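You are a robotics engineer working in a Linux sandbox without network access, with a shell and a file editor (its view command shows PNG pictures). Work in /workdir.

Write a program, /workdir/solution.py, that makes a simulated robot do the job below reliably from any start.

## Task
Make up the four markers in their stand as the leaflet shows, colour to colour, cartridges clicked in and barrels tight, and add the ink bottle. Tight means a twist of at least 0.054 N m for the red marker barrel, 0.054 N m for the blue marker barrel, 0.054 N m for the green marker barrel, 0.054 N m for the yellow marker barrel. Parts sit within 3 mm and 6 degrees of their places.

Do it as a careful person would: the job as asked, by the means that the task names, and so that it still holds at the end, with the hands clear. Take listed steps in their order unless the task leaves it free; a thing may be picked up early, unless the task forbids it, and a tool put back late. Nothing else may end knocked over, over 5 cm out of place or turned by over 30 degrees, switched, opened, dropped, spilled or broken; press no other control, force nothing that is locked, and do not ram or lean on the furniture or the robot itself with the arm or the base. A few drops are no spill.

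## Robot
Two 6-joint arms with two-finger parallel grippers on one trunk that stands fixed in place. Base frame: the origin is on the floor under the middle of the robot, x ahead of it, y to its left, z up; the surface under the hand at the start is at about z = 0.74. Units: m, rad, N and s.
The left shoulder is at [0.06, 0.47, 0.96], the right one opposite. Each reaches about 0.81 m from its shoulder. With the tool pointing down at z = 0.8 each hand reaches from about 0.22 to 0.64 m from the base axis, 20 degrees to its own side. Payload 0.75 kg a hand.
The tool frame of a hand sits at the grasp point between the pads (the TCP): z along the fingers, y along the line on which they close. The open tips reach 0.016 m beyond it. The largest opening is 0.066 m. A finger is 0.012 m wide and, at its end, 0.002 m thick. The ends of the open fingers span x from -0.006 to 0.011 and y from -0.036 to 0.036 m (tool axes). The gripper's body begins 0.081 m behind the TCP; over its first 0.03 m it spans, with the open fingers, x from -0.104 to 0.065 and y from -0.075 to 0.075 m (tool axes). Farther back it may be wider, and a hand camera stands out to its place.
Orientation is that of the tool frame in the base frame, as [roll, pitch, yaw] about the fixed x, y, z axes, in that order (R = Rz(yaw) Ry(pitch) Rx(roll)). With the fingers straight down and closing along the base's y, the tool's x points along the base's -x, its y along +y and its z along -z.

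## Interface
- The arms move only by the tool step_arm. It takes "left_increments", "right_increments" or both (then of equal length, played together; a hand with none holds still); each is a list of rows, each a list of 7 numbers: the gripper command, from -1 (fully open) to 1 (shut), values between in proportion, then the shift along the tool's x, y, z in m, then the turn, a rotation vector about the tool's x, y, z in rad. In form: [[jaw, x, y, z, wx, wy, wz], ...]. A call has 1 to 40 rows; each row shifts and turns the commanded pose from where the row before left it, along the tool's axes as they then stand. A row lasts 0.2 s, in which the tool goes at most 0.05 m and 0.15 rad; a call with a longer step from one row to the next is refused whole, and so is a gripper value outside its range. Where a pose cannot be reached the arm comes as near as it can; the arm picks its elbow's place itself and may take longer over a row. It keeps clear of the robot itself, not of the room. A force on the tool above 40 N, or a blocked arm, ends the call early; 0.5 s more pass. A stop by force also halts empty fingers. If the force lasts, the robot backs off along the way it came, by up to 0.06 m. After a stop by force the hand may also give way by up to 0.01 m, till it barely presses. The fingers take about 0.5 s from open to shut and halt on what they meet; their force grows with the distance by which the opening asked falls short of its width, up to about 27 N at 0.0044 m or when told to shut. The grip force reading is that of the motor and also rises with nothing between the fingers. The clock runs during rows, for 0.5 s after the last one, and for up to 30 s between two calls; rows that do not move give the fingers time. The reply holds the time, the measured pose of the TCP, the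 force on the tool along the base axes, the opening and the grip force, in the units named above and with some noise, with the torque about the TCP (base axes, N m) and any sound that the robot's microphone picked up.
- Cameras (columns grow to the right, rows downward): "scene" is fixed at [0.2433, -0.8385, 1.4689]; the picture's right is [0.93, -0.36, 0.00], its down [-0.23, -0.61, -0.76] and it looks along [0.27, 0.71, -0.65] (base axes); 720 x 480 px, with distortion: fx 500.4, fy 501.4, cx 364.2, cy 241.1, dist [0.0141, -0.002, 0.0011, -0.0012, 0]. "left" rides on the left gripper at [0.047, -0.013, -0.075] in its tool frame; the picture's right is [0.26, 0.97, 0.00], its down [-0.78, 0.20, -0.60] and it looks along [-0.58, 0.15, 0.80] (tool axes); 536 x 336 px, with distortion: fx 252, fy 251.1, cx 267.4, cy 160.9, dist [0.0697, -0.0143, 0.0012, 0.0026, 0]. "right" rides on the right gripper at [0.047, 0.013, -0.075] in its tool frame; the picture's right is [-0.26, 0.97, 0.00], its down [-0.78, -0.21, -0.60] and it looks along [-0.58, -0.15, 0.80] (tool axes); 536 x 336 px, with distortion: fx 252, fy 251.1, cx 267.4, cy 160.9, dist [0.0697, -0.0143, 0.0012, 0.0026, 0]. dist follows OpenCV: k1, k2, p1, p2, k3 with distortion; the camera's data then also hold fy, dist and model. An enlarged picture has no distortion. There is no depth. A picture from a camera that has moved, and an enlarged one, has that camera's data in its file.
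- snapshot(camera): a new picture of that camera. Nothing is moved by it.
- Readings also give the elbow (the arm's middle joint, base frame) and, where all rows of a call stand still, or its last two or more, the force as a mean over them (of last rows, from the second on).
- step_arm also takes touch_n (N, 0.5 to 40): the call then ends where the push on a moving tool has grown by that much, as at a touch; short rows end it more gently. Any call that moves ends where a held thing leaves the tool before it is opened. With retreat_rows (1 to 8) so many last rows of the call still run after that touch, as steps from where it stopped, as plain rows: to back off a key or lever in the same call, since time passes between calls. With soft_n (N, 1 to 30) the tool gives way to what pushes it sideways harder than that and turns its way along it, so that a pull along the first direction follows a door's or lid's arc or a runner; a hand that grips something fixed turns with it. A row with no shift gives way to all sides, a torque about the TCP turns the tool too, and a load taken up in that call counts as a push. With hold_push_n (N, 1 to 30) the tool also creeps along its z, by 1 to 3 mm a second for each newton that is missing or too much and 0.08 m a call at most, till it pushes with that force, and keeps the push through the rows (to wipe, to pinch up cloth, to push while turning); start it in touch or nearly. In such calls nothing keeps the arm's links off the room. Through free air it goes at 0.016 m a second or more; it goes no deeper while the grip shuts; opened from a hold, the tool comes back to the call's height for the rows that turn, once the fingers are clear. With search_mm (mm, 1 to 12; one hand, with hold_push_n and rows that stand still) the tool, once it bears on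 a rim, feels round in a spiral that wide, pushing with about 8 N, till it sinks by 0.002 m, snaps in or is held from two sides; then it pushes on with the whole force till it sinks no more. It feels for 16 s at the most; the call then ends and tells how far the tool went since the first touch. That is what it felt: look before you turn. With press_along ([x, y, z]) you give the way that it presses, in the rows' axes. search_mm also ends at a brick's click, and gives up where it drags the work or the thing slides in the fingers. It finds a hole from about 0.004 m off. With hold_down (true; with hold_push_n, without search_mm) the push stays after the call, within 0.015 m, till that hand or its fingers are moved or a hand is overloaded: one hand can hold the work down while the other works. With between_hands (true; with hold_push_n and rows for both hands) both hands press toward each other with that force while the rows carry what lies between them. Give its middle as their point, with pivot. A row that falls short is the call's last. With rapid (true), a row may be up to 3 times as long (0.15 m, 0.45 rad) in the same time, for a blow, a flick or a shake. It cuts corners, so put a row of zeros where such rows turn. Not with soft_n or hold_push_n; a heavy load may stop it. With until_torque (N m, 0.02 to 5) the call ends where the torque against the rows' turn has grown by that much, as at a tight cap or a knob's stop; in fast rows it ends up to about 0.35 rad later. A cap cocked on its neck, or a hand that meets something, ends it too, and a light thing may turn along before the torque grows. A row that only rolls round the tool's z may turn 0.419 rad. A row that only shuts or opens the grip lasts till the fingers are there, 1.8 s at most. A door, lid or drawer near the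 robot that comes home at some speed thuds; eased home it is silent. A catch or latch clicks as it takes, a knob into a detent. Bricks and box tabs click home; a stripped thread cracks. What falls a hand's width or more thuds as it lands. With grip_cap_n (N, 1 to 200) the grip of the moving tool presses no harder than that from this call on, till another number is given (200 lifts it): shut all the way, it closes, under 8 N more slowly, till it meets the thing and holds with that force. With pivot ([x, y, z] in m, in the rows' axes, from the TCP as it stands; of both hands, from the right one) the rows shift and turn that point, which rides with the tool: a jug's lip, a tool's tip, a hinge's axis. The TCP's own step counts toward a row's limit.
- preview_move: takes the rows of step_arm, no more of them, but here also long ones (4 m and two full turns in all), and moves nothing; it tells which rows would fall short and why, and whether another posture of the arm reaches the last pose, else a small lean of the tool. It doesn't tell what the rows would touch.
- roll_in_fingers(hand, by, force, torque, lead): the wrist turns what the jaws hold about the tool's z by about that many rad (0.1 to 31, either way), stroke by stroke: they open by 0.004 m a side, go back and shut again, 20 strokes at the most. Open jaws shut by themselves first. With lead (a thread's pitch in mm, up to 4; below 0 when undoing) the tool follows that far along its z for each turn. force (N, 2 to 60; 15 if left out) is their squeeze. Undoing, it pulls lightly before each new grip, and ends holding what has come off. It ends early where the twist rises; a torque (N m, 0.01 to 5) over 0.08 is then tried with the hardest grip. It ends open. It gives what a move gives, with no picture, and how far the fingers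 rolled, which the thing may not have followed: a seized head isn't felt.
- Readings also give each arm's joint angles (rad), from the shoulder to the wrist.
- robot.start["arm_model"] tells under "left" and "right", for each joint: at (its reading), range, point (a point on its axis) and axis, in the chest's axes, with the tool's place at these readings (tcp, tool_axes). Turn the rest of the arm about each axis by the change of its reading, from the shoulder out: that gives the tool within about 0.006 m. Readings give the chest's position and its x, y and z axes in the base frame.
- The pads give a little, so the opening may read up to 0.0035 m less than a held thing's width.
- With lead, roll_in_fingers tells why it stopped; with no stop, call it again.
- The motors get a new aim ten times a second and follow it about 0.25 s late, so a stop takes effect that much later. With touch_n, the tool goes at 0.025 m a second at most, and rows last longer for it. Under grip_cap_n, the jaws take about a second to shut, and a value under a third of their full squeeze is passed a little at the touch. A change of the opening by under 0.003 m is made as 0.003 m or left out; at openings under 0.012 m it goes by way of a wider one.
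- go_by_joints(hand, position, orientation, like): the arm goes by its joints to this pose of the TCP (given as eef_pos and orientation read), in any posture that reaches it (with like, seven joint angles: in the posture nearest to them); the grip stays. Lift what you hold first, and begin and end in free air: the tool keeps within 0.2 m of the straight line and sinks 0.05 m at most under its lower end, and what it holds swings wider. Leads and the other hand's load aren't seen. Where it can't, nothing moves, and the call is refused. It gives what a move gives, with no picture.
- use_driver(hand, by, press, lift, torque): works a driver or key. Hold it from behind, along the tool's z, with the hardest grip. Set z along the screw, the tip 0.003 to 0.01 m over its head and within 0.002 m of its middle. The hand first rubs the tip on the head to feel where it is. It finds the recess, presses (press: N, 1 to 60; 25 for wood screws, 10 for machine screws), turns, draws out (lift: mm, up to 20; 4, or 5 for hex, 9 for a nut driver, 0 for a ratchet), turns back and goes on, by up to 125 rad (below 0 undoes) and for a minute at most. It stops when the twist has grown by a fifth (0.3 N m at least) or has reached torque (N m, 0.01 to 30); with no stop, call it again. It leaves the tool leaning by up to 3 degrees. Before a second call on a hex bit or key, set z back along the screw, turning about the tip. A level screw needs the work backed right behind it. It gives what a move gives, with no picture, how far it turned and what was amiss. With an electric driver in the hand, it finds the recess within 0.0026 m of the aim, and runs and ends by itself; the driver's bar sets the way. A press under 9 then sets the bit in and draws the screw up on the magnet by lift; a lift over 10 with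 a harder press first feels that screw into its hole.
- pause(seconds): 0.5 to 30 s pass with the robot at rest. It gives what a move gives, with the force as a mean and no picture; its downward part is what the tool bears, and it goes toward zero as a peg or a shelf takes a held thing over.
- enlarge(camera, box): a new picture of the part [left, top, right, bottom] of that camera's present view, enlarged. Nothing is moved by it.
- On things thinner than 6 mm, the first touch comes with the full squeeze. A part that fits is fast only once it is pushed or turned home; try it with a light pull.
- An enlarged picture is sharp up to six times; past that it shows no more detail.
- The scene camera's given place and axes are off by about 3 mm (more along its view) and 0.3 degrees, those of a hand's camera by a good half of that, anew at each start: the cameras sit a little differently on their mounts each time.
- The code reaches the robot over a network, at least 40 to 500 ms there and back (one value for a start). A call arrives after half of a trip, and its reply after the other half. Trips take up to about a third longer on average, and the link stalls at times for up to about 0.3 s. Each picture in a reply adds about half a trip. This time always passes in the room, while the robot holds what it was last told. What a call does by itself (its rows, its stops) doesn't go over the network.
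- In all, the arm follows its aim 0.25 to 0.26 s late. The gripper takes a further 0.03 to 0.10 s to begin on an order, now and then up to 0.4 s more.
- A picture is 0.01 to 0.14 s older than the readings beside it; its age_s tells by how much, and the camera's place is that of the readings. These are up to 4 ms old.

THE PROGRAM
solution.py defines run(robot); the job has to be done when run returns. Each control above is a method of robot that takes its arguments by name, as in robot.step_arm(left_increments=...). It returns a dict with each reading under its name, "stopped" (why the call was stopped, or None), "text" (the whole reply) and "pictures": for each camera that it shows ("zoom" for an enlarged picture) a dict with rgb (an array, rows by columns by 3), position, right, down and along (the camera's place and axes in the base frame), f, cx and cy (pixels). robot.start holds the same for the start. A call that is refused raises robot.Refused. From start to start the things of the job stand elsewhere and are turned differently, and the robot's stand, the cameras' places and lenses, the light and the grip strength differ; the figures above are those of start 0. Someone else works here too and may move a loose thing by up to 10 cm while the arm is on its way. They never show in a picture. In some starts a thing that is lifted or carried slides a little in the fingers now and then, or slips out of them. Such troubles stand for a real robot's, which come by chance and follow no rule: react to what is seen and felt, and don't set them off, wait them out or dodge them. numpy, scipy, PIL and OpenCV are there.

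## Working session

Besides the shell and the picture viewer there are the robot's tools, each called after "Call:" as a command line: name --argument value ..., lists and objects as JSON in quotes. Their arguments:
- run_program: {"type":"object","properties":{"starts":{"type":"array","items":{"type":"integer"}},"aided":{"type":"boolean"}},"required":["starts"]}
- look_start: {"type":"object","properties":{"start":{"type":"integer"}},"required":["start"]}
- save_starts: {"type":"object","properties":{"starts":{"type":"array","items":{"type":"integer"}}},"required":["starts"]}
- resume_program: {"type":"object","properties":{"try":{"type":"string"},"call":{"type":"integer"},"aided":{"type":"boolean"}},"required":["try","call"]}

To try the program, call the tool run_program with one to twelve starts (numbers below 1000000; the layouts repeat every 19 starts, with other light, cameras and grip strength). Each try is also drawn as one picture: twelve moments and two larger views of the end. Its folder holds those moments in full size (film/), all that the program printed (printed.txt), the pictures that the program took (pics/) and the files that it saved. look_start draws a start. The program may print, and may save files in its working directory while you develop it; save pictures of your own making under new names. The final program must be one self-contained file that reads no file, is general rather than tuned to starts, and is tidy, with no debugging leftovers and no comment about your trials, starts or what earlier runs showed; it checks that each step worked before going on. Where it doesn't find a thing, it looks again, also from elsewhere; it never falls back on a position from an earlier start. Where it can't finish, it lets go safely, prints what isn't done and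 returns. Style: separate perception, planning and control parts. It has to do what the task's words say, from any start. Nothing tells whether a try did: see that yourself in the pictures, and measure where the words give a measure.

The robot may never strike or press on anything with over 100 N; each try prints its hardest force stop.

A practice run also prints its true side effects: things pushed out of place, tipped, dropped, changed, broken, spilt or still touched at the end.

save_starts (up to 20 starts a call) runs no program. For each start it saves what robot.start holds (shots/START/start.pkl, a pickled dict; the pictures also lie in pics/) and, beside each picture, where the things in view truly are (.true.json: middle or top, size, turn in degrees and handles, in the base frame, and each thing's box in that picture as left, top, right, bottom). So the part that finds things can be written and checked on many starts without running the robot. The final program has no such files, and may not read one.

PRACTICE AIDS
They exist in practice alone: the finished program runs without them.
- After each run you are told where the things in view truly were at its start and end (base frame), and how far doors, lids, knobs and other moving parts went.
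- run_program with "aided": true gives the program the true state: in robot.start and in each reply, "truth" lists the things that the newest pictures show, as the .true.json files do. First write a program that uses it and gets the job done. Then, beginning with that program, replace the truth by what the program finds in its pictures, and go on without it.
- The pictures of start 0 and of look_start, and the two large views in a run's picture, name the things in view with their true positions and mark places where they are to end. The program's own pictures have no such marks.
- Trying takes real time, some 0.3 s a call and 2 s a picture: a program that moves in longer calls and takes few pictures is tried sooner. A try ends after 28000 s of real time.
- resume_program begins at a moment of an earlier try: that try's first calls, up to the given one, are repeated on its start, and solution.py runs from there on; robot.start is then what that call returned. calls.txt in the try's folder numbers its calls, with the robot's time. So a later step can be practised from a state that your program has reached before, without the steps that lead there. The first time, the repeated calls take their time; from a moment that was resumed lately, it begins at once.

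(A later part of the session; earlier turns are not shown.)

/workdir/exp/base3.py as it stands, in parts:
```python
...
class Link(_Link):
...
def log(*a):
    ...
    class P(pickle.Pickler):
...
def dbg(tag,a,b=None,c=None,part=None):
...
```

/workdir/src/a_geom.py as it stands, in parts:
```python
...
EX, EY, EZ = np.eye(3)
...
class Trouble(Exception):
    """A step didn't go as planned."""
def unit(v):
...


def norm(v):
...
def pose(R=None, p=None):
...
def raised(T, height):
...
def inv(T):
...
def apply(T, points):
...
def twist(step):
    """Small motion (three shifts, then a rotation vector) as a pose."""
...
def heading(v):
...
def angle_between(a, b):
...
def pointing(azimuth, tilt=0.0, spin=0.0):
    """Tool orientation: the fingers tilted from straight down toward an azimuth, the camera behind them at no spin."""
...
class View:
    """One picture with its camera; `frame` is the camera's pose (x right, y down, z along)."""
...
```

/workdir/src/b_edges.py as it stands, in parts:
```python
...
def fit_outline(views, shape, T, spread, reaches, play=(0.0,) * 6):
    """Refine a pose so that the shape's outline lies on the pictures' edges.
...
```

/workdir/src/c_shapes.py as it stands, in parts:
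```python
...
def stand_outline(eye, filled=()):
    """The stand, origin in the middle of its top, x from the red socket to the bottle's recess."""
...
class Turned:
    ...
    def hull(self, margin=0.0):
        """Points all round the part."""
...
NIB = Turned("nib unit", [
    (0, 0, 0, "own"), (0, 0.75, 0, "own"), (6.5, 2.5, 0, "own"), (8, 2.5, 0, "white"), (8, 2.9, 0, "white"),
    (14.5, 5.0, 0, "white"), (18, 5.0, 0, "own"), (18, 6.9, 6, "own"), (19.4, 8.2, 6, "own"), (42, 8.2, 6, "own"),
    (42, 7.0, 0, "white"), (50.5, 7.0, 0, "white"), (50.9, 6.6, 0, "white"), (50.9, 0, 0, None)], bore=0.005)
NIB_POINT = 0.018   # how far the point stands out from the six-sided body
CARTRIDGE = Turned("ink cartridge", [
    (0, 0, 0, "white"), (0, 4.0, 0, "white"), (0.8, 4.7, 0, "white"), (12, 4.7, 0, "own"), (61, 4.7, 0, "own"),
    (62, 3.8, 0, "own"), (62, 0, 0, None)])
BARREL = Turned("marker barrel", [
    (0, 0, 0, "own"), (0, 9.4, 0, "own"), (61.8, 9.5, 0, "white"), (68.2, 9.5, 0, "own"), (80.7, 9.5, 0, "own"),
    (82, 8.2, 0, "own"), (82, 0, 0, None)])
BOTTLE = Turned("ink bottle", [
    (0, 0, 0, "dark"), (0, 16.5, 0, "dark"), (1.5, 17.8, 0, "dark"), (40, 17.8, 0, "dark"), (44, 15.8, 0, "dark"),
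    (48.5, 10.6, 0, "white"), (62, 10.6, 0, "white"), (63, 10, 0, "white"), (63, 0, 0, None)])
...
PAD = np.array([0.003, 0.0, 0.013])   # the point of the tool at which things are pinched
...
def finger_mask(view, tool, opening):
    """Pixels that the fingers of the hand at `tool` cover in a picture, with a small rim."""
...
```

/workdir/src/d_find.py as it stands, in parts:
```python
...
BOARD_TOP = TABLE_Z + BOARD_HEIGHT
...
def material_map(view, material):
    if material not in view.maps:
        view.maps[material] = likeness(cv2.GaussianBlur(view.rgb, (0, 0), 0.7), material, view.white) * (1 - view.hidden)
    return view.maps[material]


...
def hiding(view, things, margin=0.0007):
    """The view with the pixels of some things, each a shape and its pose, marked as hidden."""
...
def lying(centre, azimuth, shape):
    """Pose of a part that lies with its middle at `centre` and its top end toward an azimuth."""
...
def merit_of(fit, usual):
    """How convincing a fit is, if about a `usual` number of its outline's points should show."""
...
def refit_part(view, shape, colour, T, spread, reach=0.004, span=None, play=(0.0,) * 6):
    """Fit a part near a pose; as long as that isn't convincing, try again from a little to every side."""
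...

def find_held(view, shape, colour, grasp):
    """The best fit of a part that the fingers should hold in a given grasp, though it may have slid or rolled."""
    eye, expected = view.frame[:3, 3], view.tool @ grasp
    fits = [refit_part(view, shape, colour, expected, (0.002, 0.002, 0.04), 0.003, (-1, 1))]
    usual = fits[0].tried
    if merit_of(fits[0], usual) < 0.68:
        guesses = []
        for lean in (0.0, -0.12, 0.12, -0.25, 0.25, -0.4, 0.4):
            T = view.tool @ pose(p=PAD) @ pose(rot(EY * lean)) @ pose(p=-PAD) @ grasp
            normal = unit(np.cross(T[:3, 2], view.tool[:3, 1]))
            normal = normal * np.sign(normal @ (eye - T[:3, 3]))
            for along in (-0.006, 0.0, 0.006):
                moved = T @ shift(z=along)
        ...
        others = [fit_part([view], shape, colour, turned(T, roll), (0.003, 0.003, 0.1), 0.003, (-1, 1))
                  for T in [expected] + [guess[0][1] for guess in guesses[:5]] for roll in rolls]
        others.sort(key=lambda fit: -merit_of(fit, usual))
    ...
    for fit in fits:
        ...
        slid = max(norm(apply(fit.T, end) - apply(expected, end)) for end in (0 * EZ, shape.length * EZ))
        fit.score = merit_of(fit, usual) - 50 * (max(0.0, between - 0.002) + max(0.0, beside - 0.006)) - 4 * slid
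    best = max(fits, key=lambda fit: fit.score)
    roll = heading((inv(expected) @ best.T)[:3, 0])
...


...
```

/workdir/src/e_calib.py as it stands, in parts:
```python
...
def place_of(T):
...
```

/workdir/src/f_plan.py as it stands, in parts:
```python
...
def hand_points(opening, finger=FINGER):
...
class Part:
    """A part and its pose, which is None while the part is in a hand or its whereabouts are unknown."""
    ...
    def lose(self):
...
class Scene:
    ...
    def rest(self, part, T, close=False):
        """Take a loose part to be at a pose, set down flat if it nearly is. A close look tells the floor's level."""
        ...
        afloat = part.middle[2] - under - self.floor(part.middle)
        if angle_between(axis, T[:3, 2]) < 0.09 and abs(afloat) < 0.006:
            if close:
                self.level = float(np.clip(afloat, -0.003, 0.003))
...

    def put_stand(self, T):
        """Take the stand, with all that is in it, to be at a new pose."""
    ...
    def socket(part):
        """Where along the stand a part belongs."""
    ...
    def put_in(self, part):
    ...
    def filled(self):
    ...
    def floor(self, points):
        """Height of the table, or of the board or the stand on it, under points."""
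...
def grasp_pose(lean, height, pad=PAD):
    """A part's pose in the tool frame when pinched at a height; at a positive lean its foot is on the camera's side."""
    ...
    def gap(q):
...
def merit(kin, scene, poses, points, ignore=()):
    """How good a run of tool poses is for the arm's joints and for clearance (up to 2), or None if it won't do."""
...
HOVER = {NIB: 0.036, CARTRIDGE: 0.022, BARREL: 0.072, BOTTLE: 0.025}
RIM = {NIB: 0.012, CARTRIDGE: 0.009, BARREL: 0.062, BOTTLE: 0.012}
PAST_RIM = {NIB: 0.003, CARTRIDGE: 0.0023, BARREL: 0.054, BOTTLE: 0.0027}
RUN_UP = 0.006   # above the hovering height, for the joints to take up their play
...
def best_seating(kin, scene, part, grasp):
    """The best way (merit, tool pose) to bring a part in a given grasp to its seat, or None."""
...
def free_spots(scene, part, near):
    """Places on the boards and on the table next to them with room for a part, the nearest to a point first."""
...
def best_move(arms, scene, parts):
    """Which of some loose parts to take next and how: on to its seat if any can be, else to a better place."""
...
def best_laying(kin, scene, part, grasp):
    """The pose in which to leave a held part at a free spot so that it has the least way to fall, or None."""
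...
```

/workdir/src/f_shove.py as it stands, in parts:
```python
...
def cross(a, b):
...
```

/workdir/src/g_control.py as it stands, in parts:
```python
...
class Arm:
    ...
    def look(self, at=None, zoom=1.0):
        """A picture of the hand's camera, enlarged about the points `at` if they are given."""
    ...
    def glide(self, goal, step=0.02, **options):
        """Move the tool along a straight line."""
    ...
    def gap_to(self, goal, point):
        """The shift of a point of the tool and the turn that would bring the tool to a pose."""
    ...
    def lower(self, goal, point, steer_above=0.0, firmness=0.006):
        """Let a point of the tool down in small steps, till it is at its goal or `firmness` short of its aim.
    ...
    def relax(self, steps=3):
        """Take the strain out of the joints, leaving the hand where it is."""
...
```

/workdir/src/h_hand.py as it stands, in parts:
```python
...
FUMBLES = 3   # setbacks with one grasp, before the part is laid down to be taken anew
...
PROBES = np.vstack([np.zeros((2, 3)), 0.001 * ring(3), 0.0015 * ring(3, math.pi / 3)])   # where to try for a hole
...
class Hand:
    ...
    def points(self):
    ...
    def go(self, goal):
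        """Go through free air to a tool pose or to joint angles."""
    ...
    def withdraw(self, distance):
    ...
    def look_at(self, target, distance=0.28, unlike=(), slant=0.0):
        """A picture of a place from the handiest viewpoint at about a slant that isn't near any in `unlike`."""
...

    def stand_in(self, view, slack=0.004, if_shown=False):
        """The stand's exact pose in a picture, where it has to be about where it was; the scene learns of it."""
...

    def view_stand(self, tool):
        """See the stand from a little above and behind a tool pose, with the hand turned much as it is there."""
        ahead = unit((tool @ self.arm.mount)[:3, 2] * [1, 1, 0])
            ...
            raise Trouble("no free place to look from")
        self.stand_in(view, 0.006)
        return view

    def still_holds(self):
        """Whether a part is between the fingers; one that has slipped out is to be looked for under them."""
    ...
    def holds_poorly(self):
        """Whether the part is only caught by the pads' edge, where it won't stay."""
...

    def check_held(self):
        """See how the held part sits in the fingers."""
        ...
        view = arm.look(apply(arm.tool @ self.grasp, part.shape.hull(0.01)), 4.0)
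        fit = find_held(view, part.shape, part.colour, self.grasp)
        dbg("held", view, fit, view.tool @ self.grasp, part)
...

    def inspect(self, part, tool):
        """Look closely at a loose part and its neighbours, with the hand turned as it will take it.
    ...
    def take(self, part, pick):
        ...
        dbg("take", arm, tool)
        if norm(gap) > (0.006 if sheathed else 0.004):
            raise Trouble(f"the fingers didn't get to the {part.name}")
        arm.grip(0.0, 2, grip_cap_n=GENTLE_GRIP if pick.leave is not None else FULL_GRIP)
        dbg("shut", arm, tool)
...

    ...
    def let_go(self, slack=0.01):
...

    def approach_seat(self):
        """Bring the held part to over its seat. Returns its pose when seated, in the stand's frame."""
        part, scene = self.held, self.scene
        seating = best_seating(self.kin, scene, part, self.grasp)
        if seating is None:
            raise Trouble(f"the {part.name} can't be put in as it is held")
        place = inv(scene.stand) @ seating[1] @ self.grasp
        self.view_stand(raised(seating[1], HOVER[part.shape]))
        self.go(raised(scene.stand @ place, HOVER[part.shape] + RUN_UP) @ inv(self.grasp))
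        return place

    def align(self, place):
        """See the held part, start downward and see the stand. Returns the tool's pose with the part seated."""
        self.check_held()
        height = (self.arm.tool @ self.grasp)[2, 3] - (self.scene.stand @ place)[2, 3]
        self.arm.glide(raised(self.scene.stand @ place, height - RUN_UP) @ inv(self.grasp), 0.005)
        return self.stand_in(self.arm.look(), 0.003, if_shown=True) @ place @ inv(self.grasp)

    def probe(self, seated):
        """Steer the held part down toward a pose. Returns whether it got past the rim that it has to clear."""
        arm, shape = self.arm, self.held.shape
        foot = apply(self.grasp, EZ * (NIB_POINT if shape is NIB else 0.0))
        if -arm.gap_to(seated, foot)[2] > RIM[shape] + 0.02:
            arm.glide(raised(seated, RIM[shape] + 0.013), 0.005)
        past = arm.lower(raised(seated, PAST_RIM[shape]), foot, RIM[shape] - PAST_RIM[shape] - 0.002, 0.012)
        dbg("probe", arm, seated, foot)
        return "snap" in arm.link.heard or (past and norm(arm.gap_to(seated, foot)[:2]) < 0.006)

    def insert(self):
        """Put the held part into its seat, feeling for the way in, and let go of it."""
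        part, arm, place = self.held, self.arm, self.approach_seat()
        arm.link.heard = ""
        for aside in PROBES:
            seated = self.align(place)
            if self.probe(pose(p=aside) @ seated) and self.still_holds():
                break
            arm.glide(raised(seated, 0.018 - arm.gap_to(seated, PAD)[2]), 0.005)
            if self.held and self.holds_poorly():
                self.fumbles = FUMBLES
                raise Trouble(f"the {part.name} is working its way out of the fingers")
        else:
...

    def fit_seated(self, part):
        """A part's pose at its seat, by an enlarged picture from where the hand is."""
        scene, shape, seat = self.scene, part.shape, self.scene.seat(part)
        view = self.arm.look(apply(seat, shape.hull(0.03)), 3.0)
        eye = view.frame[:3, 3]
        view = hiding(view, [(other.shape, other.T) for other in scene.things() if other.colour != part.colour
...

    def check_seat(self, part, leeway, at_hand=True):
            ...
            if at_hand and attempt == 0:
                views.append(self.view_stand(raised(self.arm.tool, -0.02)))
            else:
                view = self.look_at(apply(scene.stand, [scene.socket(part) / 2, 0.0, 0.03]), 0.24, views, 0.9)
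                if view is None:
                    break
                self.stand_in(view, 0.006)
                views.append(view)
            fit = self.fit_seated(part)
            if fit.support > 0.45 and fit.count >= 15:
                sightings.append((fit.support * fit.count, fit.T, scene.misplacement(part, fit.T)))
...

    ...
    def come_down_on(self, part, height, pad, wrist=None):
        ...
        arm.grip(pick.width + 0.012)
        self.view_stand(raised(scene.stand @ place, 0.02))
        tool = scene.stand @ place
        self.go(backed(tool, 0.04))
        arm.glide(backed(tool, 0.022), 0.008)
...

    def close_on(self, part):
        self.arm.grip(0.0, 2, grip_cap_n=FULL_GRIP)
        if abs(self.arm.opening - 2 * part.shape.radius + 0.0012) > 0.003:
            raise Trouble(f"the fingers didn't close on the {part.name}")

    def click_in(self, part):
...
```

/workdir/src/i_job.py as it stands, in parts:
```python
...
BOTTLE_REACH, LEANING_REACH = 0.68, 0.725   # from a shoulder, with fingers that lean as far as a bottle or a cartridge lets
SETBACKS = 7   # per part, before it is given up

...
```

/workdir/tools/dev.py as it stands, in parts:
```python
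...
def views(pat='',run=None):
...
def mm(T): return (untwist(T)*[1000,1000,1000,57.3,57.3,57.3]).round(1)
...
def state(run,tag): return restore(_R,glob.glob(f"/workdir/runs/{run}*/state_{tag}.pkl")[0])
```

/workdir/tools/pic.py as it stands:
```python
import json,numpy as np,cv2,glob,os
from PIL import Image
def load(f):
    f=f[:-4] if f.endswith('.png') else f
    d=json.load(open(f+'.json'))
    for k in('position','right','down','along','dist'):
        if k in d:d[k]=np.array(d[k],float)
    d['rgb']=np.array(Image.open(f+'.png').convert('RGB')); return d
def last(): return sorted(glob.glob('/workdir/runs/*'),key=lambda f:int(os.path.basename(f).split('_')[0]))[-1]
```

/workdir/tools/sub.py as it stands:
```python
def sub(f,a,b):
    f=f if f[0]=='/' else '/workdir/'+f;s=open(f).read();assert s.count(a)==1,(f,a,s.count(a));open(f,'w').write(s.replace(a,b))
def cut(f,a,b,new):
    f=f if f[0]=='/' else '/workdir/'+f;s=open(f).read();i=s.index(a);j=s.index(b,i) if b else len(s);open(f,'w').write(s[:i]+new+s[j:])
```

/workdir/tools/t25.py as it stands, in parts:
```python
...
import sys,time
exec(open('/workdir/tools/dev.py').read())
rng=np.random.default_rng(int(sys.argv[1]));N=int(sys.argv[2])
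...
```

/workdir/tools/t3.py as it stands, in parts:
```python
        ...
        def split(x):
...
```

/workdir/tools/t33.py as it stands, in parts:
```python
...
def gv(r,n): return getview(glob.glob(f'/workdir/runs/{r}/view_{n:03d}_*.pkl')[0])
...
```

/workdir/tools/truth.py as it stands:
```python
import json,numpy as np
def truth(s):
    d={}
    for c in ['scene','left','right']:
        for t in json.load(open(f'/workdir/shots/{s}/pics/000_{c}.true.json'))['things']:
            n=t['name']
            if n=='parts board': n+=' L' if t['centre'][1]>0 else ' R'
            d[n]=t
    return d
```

```bash
cd /workdir && python3 - <<'E'
exec(open('/workdir/tools/sub.py').read())
D,H='src/d_find.py','src/h_hand.py'
sub(D,'''def find_held(view, shape, colour, grasp):
    """The best fit of a part that the fingers should hold in a given grasp, though it may have slid or rolled."""
    eye, expected = view.frame[:3, 3], view.tool @ grasp
    fits = [refit_part(view, shape, colour, expected, (0.002, 0.002, 0.04), 0.003, (-1, 1))]
''','''def find_held(view, shape, colour, grasp, nudged=False):
    """The best fit of a part that the fingers should hold in a given grasp, though it may have slid or rolled.

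    A cartridge that was `nudged` at its foot swivels between the pads, which looks much like sliding.
    """
    eye, expected, hinge = view.frame[:3, 3], view.tool @ grasp, grasp[1, :3]
    swivel = np.concatenate([np.cross(apply(inv(grasp), PAD), hinge), hinge])
    spread, play = ((0.0005, 0.0005, 0.01), 0.1) if nudged and shape is CARTRIDGE else ((0.002, 0.002, 0.04), 0.0)
    fits = [refit_part(view, shape, colour, expected, spread, 0.003, (-1, 1), play * swivel)]
''')
sub(D,'''        fit.score = merit_of(fit, usual) - 50 * (max(0.0, between - 0.002) + max(0.0, beside - 0.006)) - 4 * slid
''','''        unlikely = max(0.0, between - 0.002) + max(0.0, beside - 0.006) + 0.5 * max(0.0, slid - 0.01)
        fit.score = merit_of(fit, usual) - 50 * unlikely - 4 * slid
''')
cut(H,'    def stand_in(self','    def view_stand','''    def stand_in(self, view, wider=None):
        """The stand's exact pose in a picture, where it has to be about where it was; the scene learns of it.

        A close look builds on the pose in a `wider` one from nearby, which has to do if little of the stand shows.
        """
        scene = self.scene
        prior, slack = (scene.stand, 0.006) if wider is None else (wider, 0.003)
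        things = [(part.shape, part.T) for part in scene.things() if part.in_stand]
        things += [(self.held.shape, view.tool @ self.grasp)] if self.held else []
        reach = slack * view.focal[0] / norm(view.frame[:3, 3] - prior[:3, 3])
        fit = fit_outline([hiding(view, things)], lambda eye: stand_outline(eye, scene.filled()), prior,
                          [slack, slack, 0.002, 0.008, 0.008, 5 * slack], (2 * reach + 4, reach + 3, 4, 3, 2))
        dbg("stand", view, fit, prior)
        if wider is not None and fit.tried < 40:
            return wider
        if fit.support < 0.55 or fit.count < 15:
            raise Trouble("the stand isn't where it was")
        scene.put_stand(fit.T)
        return fit.T

''')
sub(H,'''        """See the stand from a little above and behind a tool pose, with the hand turned much as it is there."""''',
'''        """A picture of the stand from a little above and behind a tool pose, with the hand turned much as it is there."""''')
sub(H,'''        self.stand_in(view, 0.006)
        return view
''','''        return view
''')
sub(H,'''    def check_held(self):''','''    def check_held(self, nudged=False):''')
sub(H,'''find_held(view, part.shape, part.colour, self.grasp)''','''find_held(view, part.shape, part.colour, self.grasp, nudged)''')
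sub(H,'''        if norm(gap) > (0.006 if sheathed else 0.004):
            raise Trouble(f"the fingers didn't get to the {part.name}")
''','''        leeway = 0.004 + 0.001 * min(part.setbacks, 2)   # the floor may stop them a little early, the part only much earlier
        if norm(gap[:2]) > leeway or abs(gap[2]) > max(leeway + 0.002 * sheathed, 0.8 * part.shape.radius):
            raise Trouble(f"the fingers didn't get to the {part.name}")
        if not sheathed and gap[2] < -0.002:
            arm.relax()
''')
cut(H,'    def approach_seat(self','    def fit_seated','''    def approach_seat(self):
        """Bring the held part to over its seat. Returns the stand's pose, and the seated part's in the stand's frame."""
        part, scene = self.held, self.scene
        seating = best_seating(self.kin, scene, part, self.grasp)
        if seating is None:
            raise Trouble(f"the {part.name} can't be put in as it is held")
        place = inv(scene.stand) @ seating[1] @ self.grasp
        stand = self.stand_in(self.view_stand(raised(seating[1], HOVER[part.shape])))
        self.go(raised(stand @ place, HOVER[part.shape] + RUN_UP) @ inv(self.grasp))
        return stand, place

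    def align(self, stand, place, nudged):
        """See the held part, start downward and see the stand. Returns the tool's pose with the part seated."""
        self.check_held(nudged)
        height = (self.arm.tool @ self.grasp)[2, 3] - (stand @ place)[2, 3]
        self.arm.glide(raised(stand @ place, height - RUN_UP) @ inv(self.grasp), 0.005)
        return self.stand_in(self.arm.look(), stand) @ place @ inv(self.grasp)

    def foot(self):
        """The point of the tool at which the held part meets the rim of its seat."""
        return apply(self.grasp, EZ * (NIB_POINT if self.held.shape is NIB else 0.0))

    def probe(self, seated):
        """Steer the held part down toward a pose. Returns whether it got past the rim that it has to clear."""
        arm, shape, foot = self.arm, self.held.shape, self.foot()
        if -arm.gap_to(seated, foot)[2] > RIM[shape] + 0.02:
            arm.glide(raised(seated, RIM[shape] + 0.013), 0.005)
        past = arm.lower(raised(seated, PAST_RIM[shape]), foot, RIM[shape] - PAST_RIM[shape] - 0.002, 0.012)
        dbg("probe", arm, seated, foot)
        return "snap" in arm.link.heard or (past and norm(arm.gap_to(seated, foot)[:2]) < 0.006)

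    def misjudged(self, seated):
        """How far off the seat was taken to be: a rim that is met early lies nearer along the camera's line of sight."""
        early = -self.arm.gap_to(seated, self.foot())[2] - RIM[self.held.shape]
        sight = self.arm.tool[:3, :3] @ (self.arm.mount[:3, 3] - self.foot())
        return sight / sight[2] * (early + 0.001) if 0.0005 < early < 0.005 else np.zeros(3)

    def insert(self):
        """Put the held part into its seat, feeling for the way in, and let go of it."""
        part, arm, (stand, place), felt = self.held, self.arm, self.approach_seat(), np.zeros(3)
        arm.link.heard = ""
        for attempt, aside in enumerate(PROBES):
            seated = pose(p=felt) @ self.align(stand, place, attempt > 0)
            if self.probe(pose(p=aside) @ seated) and self.still_holds():
                break
            if self.still_holds() and not felt.any():
                felt = self.misjudged(seated)
            arm.glide(raised(seated, 0.018 - arm.gap_to(seated, PAD)[2]), 0.005)
            if not self.still_holds():
                raise Trouble(f"the {part.name} isn't in the fingers")
            if self.holds_poorly():
                self.fumbles = FUMBLES
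                raise Trouble(f"the {part.name} is working its way out of the fingers")
        else:
            part.misses.append(seated[:3, :3])
            raise Trouble(f"the {part.name} didn't go in")
        if part.shape is BARREL:   # on to the nib's neck, from where turning takes it on; lifting would raise the nib too
            arm.glide(raised(seated, 0.022), 0.005)
            arm.lower(raised(seated, 0.005), self.foot(), 0.002, 0.009)
            dbg("neck", arm, seated, self.foot())
        part.clicked = "snap" in arm.link.heard
        arm.relax()
        self.let_go()
        self.scene.put_in(part)
        self.withdraw(0.05)

''')
sub(H,'''    def fit_seated(self, part):
        """A part's pose at its seat, by an enlarged picture from where the hand is."""
        scene, shape, seat = self.scene, part.shape, self.scene.seat(part)
        view = self.arm.look(apply(seat, shape.hull(0.03)), 3.0)
''','''    def fit_seated(self, part, stand):
        """A part's pose at its seat, by an enlarged picture from where the hand is and sees the stand at a pose."""
        scene, shape, seat = self.scene, part.shape, self.scene.seat(part)
        view = self.arm.look(apply(seat, shape.hull(0.03)), 3.0)
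        view.frame = scene.stand @ inv(stand) @ view.frame
''')
sub(H,'''                views.append(self.view_stand(raised(self.arm.tool, -0.02)))
            else:
                view = self.look_at(apply(scene.stand, [scene.socket(part) / 2, 0.0, 0.03]), 0.24, views, 0.9)
                if view is None:
                    break
                self.stand_in(view, 0.006)
                views.append(view)
            fit = self.fit_seated(part)
''','''                view = self.view_stand(raised(self.arm.tool, -0.02))
            else:
                view = self.look_at(apply(scene.stand, [scene.socket(part) / 2, 0.0, 0.03]), 0.24, views, 0.9)
            if view is None:
                break
            views.append(view)
            fit = self.fit_seated(part, self.stand_in(view))
''')
sub(H,'''        self.view_stand(raised(scene.stand @ place, 0.02))
        tool = scene.stand @ place
''','''        tool = self.stand_in(self.view_stand(raised(scene.stand @ place, 0.02))) @ place
''')
sub(H,'''        if abs(self.arm.opening - 2 * part.shape.radius + 0.0012) > 0.003:
''','''        if abs(self.arm.opening - 2 * part.shape.radius + 0.0012) > 0.003:
            part.lose()
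''')
sub('src/i_job.py','SETBACKS = 7 ','SETBACKS = 11 ')
E
grep -n "stand_in\|view_stand" src/*.py
cat > /tmp/a.py <<'E'
NOMAIN=1
exec(open('/workdir/tools/t33.py').read())
job=state('053_start86','survey');arm=job.right.arm
ref=gv('053_start86',112)
v=View(pickle.load(open('/workdir/runs/055_start86/peek_start_zoom.pkl','rb')))
v.tool=v.frame@inv(arm.mount);v.white=arm.white;v.hidden=finger_mask(v,v.tool,0.018);v.x=dict(prior=v.tool@inv(ref.tool)@ref.x['prior'],colour='red')
V=[v]+[gv(r,n) for r,n in(('048_start28',141),('048_start29',114),('048_start33',104),('050_start41',114),('050_start46',151),('051_start67',109),('053_start66',174))]
rng=np.random.default_rng(0)
for v in V:
    g0=inv(v.tool)@v.x['prior'];out=[]
    for k in range(20):
        g=g0@twist(rng.normal(size=6)*[.0007,.0007,.001,.01,.01,0]*(k>0))
        f=find_held(v,BARREL,v.x['colour'],g);out.append(norm(mm(inv(v.tool@g0)@f.T)[:3]))
    print(v.x['colour'],np.round(sorted(out)[-4:],1),flush=True)
E
python3 /tmp/a.py
```

```text
src/h_hand.py:117:    def stand_in(self, view, wider=None):
src/h_hand.py:137:    def view_stand(self, tool):
src/h_hand.py:318:        stand = self.stand_in(self.view_stand(raised(seating[1], HOVER[part.shape])))
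src/h_hand.py:327:        return self.stand_in(self.arm.look(), stand) @ place @ inv(self.grasp)
src/h_hand.py:400:                view = self.view_stand(raised(self.arm.tool, -0.02))
src/h_hand.py:406:            fit = self.fit_seated(part, self.stand_in(view))
src/h_hand.py:433:        tool = self.stand_in(self.view_stand(raised(scene.stand @ place, 0.02))) @ place
red [1.8 1.8 1.8 3.1]
yellow [0.5 0.5 0.5 1.3]
red [1.6 1.6 1.6 1.7]
red [0.8 0.8 0.8 0.8]
red [1.4 1.5 1.5 1.7]
yellow [0.6 0.6 0.7 0.7]
red [0.9 0.9 0.9 0.9]
yellow [2.1 2.1 2.1 3. ]
```

```bash
cd /workdir && cat runs/052_start63/printed.txt; cat > /tmp/a.py <<'E'
exec(open('/workdir/tools/dev.py').read())
import time
job=state('053_start63','survey');sc=job.scene
print({k:place_of(b) for k,b in sc.boards.items()},sc.front,sc.back)
part=sc.parts[CARTRIDGE,'red'];part.T=None
for p in sc.parts.values():
    if p.shape is NIB: sc.put_in(p)
for lean in(15,30,42):
    g=grasp_pose(math.radians(lean),.053)
    T=best_laying(job.left.kin,sc,part,g)
    print(lean,apply(T,EZ*.031),'axis',T[:3,2])
for az in np.arange(8)*math.pi/4:
    part.T=lying(np.array([.605,.493,.7447]),az,CARTRIDGE);t=time.time()
    p,pick=best_move(job.arms,sc,[part])
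    print(round(az,2),pick and (round(pick.merit,2),pick.leave is not None),round(time.time()-t,1),sc.floor(apply(part.T,[[0,0,0],[0,0,.062]])))
E
python3 /tmp/a.py; cat tools/t25.py | head -30
```

```text
setback: the yellow ink cartridge didn't go in
setback: the yellow ink cartridge didn't go in
setback: the yellow ink cartridge didn't go in
setback: there is no room to take the yellow ink cartridge
setback: there is no way to take the yellow ink cartridge
setback: there is no room to take the yellow ink cartridge
setback: there is no way to take the yellow ink cartridge
setback: the green marker barrel slipped from the fingers
not fitted: yellow ink cartridge, yellow marker barrel
{-1.0: array([ 0.4935, -0.3174, -0.1828]), 1.0: array([ 0.5064,  0.3009, -0.0056])} 0.29600000000000015 0.7264397550347919
15 [0.5966 0.4799 0.7692] axis [-0.415  -0.2669  0.8698]
30 [0.5967 0.4794 0.7671] axis [-0.3669 -0.5072  0.7798]
42 [0.5968 0.4791 0.7642] axis [-0.3102 -0.6753  0.6692]
0.0 (2.2, False) 0.4 [0.74 0.74]
0.79 (2.2, False) 0.4 [0.74 0.74]
1.57 (2.17, False) 0.5 [0.74 0.74]
2.36 (1.88, False) 0.6 [0.74 0.74]
3.14 (1.87, False) 0.4 [0.74 0.74]
3.93 (1.88, False) 0.5 [0.74 0.74]
4.71 (2.12, False) 0.5 [0.74 0.74]
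5.5 (2.2, False) 0.4 [0.74 0.74]
# planner coverage for dropped parts
import sys,time
exec(open('/workdir/tools/dev.py').read())
rng=np.random.default_rng(int(sys.argv[1]));N=int(sys.argv[2])
fails=[]
for it in range(N):
    st=rng.choice([0,1,2,4,7,10,11,12])
    f=sorted(glob.glob(f'/workdir/runs/044_start{st}/state_*nib_unit.pkl'))[0]
    job=restore(_R,f);sc=job.scene;sc.failed_strokes=[]
    shape=[NIB,NIB,CARTRIDGE,CARTRIDGE,BARREL,BOTTLE][rng.integers(6)];col=None if shape is BOTTLE else rng.choice(list(COLOURS))
    part=sc.parts[shape,col]
    for p in sc.parts.values():
        order=[NIB,CARTRIDGE,BARREL,BOTTLE]
        if order.index(p.shape)<order.index(shape): sc.put_in(p)
    was=part.T;part.T=None;part.in_stand=False;sc.level=rng.uniform(-.002,.002)
    where=rng.choice(['board','mid','stand','edge'])
    for _ in range(3000):
        az=rng.uniform(0,6.28);b=sc.boards[1 if shape in (NIB,CARTRIDGE) else -1]
        if where=='board': c=apply(b,[rng.uniform(-.2,.2),rng.uniform(-.17,.17),0])
        elif where=='mid': c=np.array([rng.uniform(.3,.55),rng.uniform(-.2,.2),0])
        elif where=='stand': c=apply(sc.stand,[rng.uniform(-.17,.17),rng.uniform(-.07,.07),0])
        else:
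            k=rng.integers(4);o=shape.radius+rng.uniform(.001,.004);t=rng.uniform(-.12,.12)
            c=apply(b,[[.16+o,t,0],[-.16-o,t,0],[t,.13+o,0],[t,-.13-o,0]][k]);az=heading(b[:3,0])+(k<2)*np.pi/2+rng.integers(2)*np.pi
        c[2]=sc.floor(c)+shape.radius+sc.level
        T=lying(c,az,shape);pts=apply(T,shape.hull())
        if np.ptp(sc.floor(pts))==0 and c[0]>sc.front+.012 and c[0]<.62 and sc.clearance(pts,['floor']+['stand']*int(sc.floor(c)==STAND_TOP))>0.0005: break
    else: continue
    part.T=T;t0=time.time()
    p,pick=best_move(job.arms,sc,[part])
```

```bash
cd /workdir && cat > /tmp/a.py <<'E'
exec(open('/workdir/tools/dev.py').read())
for d in sorted(glob.glob('/workdir/runs/0[45]*/log.txt')):
    r=d.split('/')[-2]
    if int(r[:3])<44: continue
    for f in sorted(glob.glob(f'/workdir/runs/{r}/view_*inspect.pkl')):
        tag,dd,x=pickle.load(open(f,'rb'))
        if x['kind']!='nib unit' and x['T'][2,2]<.8:
            K={k.kind:k for k in(NIB,CARTRIDGE,BARREL,BOTTLE)}[x['kind']];T=x['T'];P=x['prior']
            print(r,f[-15:-12],x['kind'],x['colour'],apply(T,EZ*K.length/2),'tilt',round(T[2,2],3),'prior',apply(P,EZ*K.length/2),round(P[2,2],3))
E
python3 /tmp/a.py; grep -n "enlarge\|snapshot" runs/052_start63/calls.txt | awk -F'[: ]+' '{printf "%s@%d%s ", $2,$3,substr($5,1,1)}' | cut -c1500-4200
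```

```text
044_start0 158 marker barrel green [ 0.6423 -0.4579  0.7564] tilt -0.019 prior [ 0.6415 -0.4573  0.7565] -0.0
044_start0 168 marker barrel green [ 0.546  -0.552   0.7555] tilt 0.004 prior [ 0.5457 -0.5519  0.7564] 0.0
044_start10 193 marker barrel yellow [ 0.6029 -0.5695  0.7479] tilt -0.022 prior [ 0.6041 -0.5686  0.7489] -0.0
044_start10 255 marker barrel yellow [0.5696 0.4957 0.7458] tilt -0.016 prior [0.5692 0.4953 0.7479] -0.0
050_start50 142 ink cartridge red [ 0.2993 -0.2256  0.7403] tilt 0.001 prior [ 0.2995 -0.227   0.7417] -0.0
053_start66 131 ink cartridge yellow [ 0.3516 -0.1625  0.7436] tilt 0.049 prior [ 0.355  -0.1618  0.7484] 0.094
053_start87 207 ink cartridge green [0.5151 0.4511 0.7401] tilt -0.039 prior [0.5074 0.4523 0.7689] 0.996
053_start87 208 ink cartridge green [0.5158 0.452  0.7401] tilt -0.029 prior [0.5151 0.4511 0.7418] -0.0
986@1403e 995@1414e 997@1418s 999@1420e 1001@1421s 1023@1446s 1024@1446e 1028@1457s 1077@1595s 1078@1595e 1081@1602e 1091@1615e 1093@1618s 1095@1620e 1097@1622s 1119@1648s 1120@1648e 1123@1658s 1168@1785s 1169@1785e 1172@1791e 1185@1807e 1187@1810s 1189@1812e 1191@1813s 1217@1842s 1218@1842e 1221@1852s 1294@2031s 1298@2046s 1326@2085s 1327@2085e 1331@2103e 1343@2117e 1345@2123s 1347@2127e 1349@2128s 1365@2146s 1366@2147e 1396@2186s 1420@2228s 1441@2265s 1443@2269s 1444@2269e 1446@2271s 1447@2271e 1449@2273s 1450@2273e 1452@2275s 1453@2275e 
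```

```bash
cd /workdir && cat > tools/t35.py <<'E'
# inspect fits of standing cartridges under other priors, judged by how the part then sat in the fingers
NOMAIN=1
exec(open('/workdir/tools/t33.py').read())
K=CARTRIDGE;R=[]
VAR=[(.005,.003,.08),(.005,.001,.03),(.003,.001,.02),(.004,.0005,.01),(.002,.0005,.01)]
for d in sorted(glob.glob('/workdir/runs/0[45]*/log.txt')):
    r=d.split('/')[-2]
    if int(r[:3])<48 or not glob.glob(f'/workdir/runs/{r}/state_survey.pkl'): continue
    sc=state(r,'survey').scene;levels=[];ins=None
    for l in open(d).read().splitlines():
        m=re.match(r'\s+(\d+) (inspect|held) v(\d+) ',l)
        if not m: continue
        v=gv(r,int(m.group(3)))
        if m.group(2)=='inspect':
            ins=None
            if v.x['kind']=='nib unit': levels.append(np.clip(apply(v.x['T'],EZ*NIB.length/2)[2]-NIB.radius-BOARD_TOP,-.003,.003))
            if v.x['kind']=='ink cartridge' and v.x['T'][2,2]>.8: ins=v
        elif ins is not None and levels:
            p=Part(K,ins.x['colour']);sc.rest(p,ins.x['T'],True);old=p.T
            tool=old@inv(inv(v.tool)@v.x['prior'])   # where the tool shut
            got=inv(v.tool)@v.x['T'];lean=math.degrees(angle_between(got[:3,2],-EZ));out=[]
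            actual=tool@got
            for sp in VAR:
                sc.level=levels[-1];sc.rest(p,ins.x['prior'])
                f=refit_part(ins,K,p.colour,p.T,sp,.005);sc.rest(p,f.T,sp[1]>.002)
                e=(apply(p.T,EZ*.053)-apply(actual,EZ*.053))*1000
                ahead=unit((tool[:3,0]*[1,1,0]));out.append((e@ahead,e[2],f.support))
            e=(apply(ins.x['prior'],EZ*.053)-apply(actual,EZ*.053))*1000;out.append((e@ahead,e[2],1))
            R.append((lean,out));ins=None
A=np.array([x[1] for x in R]);L=np.array([x[0] for x in R])
for lo,hi in((0,25),(25,39),(39,60)):
    print('lean',lo,hi,((L>=lo)&(L<hi)).sum())
    for k,sp in enumerate(VAR+['survey only']):
        S=A[(L>=lo)&(L<hi),k];print('  ',sp,'x mean %.1f sd %.1f max %.1f | z mean %.1f sd %.1f max %.1f | support min %.2f'%(S[:,0].mean(),S[:,0].std(),np.abs(S[:,0]).max(),S[:,1].mean(),S[:,1].std(),np.abs(S[:,1]).max(),S[:,2].min()))
E
time python3 tools/t35.py
```

```text
lean 0 25 75
   (0.005, 0.003, 0.08) x mean -0.2 sd 0.7 max 1.7 | z mean -0.7 sd 0.8 max 2.6 | support min 0.93
   (0.005, 0.001, 0.03) x mean 0.4 sd 0.9 max 3.0 | z mean 0.2 sd 1.1 max 3.9 | support min 0.93
   (0.003, 0.001, 0.02) x mean 0.5 sd 0.9 max 3.1 | z mean 0.2 sd 1.1 max 3.8 | support min 0.93
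   (0.004, 0.0005, 0.01) x mean 0.7 sd 0.9 max 3.6 | z mean 0.3 sd 1.2 max 4.3 | support min 0.43
   (0.002, 0.0005, 0.01) x mean 0.7 sd 0.9 max 3.5 | z mean 0.3 sd 1.2 max 4.2 | support min 0.46
   survey only x mean 1.2 sd 1.5 max 4.8 | z mean 0.9 sd 1.4 max 4.5 | support min 1.00
lean 25 39 50
   (0.005, 0.003, 0.08) x mean -0.3 sd 1.7 max 3.9 | z mean -1.0 sd 1.1 max 4.7 | support min 0.88
   (0.005, 0.001, 0.03) x mean 0.2 sd 2.0 max 5.6 | z mean -0.6 sd 1.9 max 9.0 | support min 0.93
   (0.003, 0.001, 0.02) x mean 0.3 sd 1.9 max 4.8 | z mean -0.7 sd 1.9 max 9.0 | support min 0.93
   (0.004, 0.0005, 0.01) x mean 0.4 sd 2.3 max 6.5 | z mean -0.7 sd 2.0 max 9.0 | support min 0.59
   (0.002, 0.0005, 0.01) x mean 0.6 sd 2.0 max 5.7 | z mean -0.7 sd 1.9 max 9.0 | support min 0.54
   survey only x mean 0.8 sd 2.9 max 11.5 | z mean -0.6 sd 1.4 max 3.8 | support min 1.00
lean 39 60 35
   (0.005, 0.003, 0.08) x mean -0.5 sd 2.6 max 7.3 | z mean -1.0 sd 0.9 max 3.2 | support min 0.90
   (0.005, 0.001, 0.03) x mean -1.5 sd 4.4 max 14.2 | z mean -1.6 sd 1.6 max 7.4 | support min 0.90
   (0.003, 0.001, 0.02) x mean 0.3 sd 3.7 max 17.7 | z mean -1.3 sd 1.2 max 4.3 | support min 0.90
   (0.004, 0.0005, 0.01) x mean -1.2 sd 4.5 max 16.1 | z mean -1.4 sd 1.3 max 5.3 | support min 0.59
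   (0.002, 0.0005, 0.01) x mean -0.1 sd 2.2 max 6.4 | z mean -1.3 sd 1.1 max 4.3 | support min 0.59
   survey only x mean 0.7 sd 2.0 max 7.8 | z mean -1.0 sd 1.2 max 3.7 | support min 1.00
real	0m19.607s
user	0m16.916s
sys	0m0.890s
```

```bash
cd /workdir && python3 - <<'E'
exec(open('/workdir/tools/sub.py').read())
P='src/f_plan.py'
sub(P,'''        if angle_between(axis, T[:3, 2]) < 0.09 and abs(afloat) < 0.006:
''','''        doubt = 2 if part.shape is CARTRIDGE and not part.upright else 1   # a thin part's distance shows poorly
        if angle_between(axis, T[:3, 2]) < 0.09 * doubt and -0.006 * doubt < afloat < 0.006:
''')
E
grep -n "def pointing" -A8 src/a_geom.py; cat > /tmp/a.py <<'E'
exec(open('/workdir/tools/dev.py').read())
job=state('053_start63','survey');sc=job.scene;kin=job.left.kin
part=sc.parts[CARTRIDGE,'red'];part.T=None
for p in sc.parts.values():
    if p.shape is NIB: sc.put_in(p)
S=free_spots(sc,part,kin.shoulder+.45*EX);print(len(S),np.round(S[:14],2)[:,:2].tolist())
for lean in(15,42):
  grasp=grasp_pose(math.radians(lean),.053);points=hand_points(.0214);hull=apply(grasp,part.shape.hull())
  for spot in(S[0],np.array([.42,.49,.74]),np.array([.4,.3,.748])):
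    out=[]
    for tilt,spin in itertools.product((0,.45,.6,.75,.9),np.arange(4)*math.pi/2):
        R=pointing(heading(spot-kin.shoulder),tilt,spin)
        middle,under=R@hull.mean(0),min((hull@R[2]).min(),(points@R[2]).min()-.004)
        tool=pose(R,spot-[middle[0],middle[1],under])
        v=merit(kin,sc,[tool,raised(tool,.04)],points,[part])
        out.append(f'{tilt}/{round(spin*57.3)}:{v and round(v,1)},{round((middle[2]-under)*1000)}')
    print(lean,spot,*out)
E
python3 /tmp/a.py
```

```text
121:def pointing(azimuth, tilt=0.0, spin=0.0):
122-    """Tool orientation: the fingers tilted from straight down toward an azimuth, the camera behind them at no spin."""
123-    return rot(EZ * azimuth) @ rot(-EY * tilt) @ DOWN @ rot(EZ * spin)
124-
125-
126-class View:
127-    """One picture with its camera; `frame` is the camera's pose (x right, y down, z along)."""
128-
129-    def __init__(self, picture):
101 [[0.51, 0.48], [0.54, 0.48], [0.48, 0.48], [0.51, 0.51], [0.54, 0.51], [0.48, 0.51], [0.57, 0.48], [0.45, 0.48], [0.57, 0.51], [0.45, 0.51], [0.6, 0.48], [0.42, 0.48], [0.6, 0.51], [0.42, 0.51]]
15 [0.5074 0.4809 0.74  ] 0/0:2.0,29 0/90:2.0,29 0/180:None,29 0/270:2.0,29 0.45/0:1.6,29 0.45/90:1.5,27 0.45/180:None,25 0.45/270:1.4,27 0.6/0:None,29 0.6/90:None,26 0.6/180:None,22 0.6/270:None,26 0.75/0:None,28 0.75/90:None,24 0.75/180:None,19 0.75/270:None,24 0.9/0:None,26 0.9/90:None,21 0.9/180:None,24 0.9/270:None,21
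15 [0.42 0.49 0.74] 0/0:2.0,29 0/90:2.0,29 0/180:None,29 0/270:2.0,29 0.45/0:None,29 0.45/90:None,27 0.45/180:None,25 0.45/270:None,27 0.6/0:None,29 0.6/90:None,26 0.6/180:None,22 0.6/270:None,26 0.75/0:None,28 0.75/90:None,24 0.75/180:None,19 0.75/270:None,24 0.9/0:None,26 0.9/90:None,21 0.9/180:None,24 0.9/270:None,21
15 [0.4   0.3   0.748] 0/0:2.0,29 0/90:2.0,29 0/180:None,29 0/270:2.0,29 0.45/0:None,29 0.45/90:None,27 0.45/180:None,25 0.45/270:None,27 0.6/0:None,29 0.6/90:None,26 0.6/180:None,22 0.6/270:None,26 0.75/0:None,28 0.75/90:None,24 0.75/180:None,19 0.75/270:None,24 0.9/0:None,26 0.9/90:None,21 0.9/180:None,24 0.9/270:None,21
42 [0.5074 0.4809 0.74  ] 0/0:2.0,25 0/90:2.0,25 0/180:None,25 0/270:2.0,25 0.45/0:1.6,29 0.45/90:None,23 0.45/180:None,15 0.45/270:None,23 0.6/0:None,29 0.6/90:None,21 0.6/180:None,11 0.6/270:None,21 0.75/0:None,29 0.75/90:None,20 0.75/180:None,9 0.75/270:None,20 0.9/0:None,29 0.9/90:None,17 0.9/180:None,35 0.9/270:None,17
42 [0.42 0.49 0.74] 0/0:2.0,25 0/90:2.0,25 0/180:None,25 0/270:2.0,25 0.45/0:None,29 0.45/90:None,23 0.45/180:None,15 0.45/270:None,23 0.6/0:None,29 0.6/90:None,21 0.6/180:None,11 0.6/270:None,21 0.75/0:None,29 0.75/90:None,20 0.75/180:None,9 0.75/270:None,20 0.9/0:None,29 0.9/90:None,17 0.9/180:None,35 0.9/270:None,17
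42 [0.4   0.3   0.748] 0/0:2.0,25 0/90:2.0,25 0/180:None,25 0/270:2.0,25 0.45/0:None,29 0.45/90:None,23 0.45/180:None,15 0.45/270:None,23 0.6/0:None,29 0.6/90:None,21 0.6/180:None,11 0.6/270:None,21 0.75/0:None,29 0.75/90:None,20 0.75/180:None,9 0.75/270:None,20 0.9/0:None,29 0.9/90:None,17 0.9/180:None,35 0.9/270:None,17
```

```bash
cd /workdir && ls && wc -l src/*.py && cat tools/b.sh && cat tools/final.py
```

```text
exp
final_052.py
pics
runs
shots
solution.py
src
src_040
src_044
src_045
src_048
src_049
src_050
src_051
src_052
start0
tools
v
   264 src/a_geom.py
   187 src/b_edges.py
   193 src/c_shapes.py
   280 src/d_find.py
    59 src/e_calib.py
   574 src/f_plan.py
   243 src/f_shove.py
   318 src/g_control.py
   499 src/h_hand.py
   365 src/i_job.py
  2982 total
#!/bin/bash
cd /workdir; cat src/[a-z]_*.py "$@" > solution.py
import glob,re,ast
s=''.join(open(f).read() for f in sorted(glob.glob('/workdir/src/[a-z]_*.py')))
s=''.join(l for l in s.splitlines(True) if not re.match(r'\s*((for|if) [^:]*: )?dbg\(',l))
assert 'dbg' not in s
s=re.sub(r'\n{4,}','\n\n\n',s).rstrip()+'\n'
ast.parse(s);open('/workdir/solution.py','w').write(s)
print(len(s.splitlines()),'lines; long:',[i+1 for i,l in enumerate(s.splitlines()) if len(l)>125])
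```

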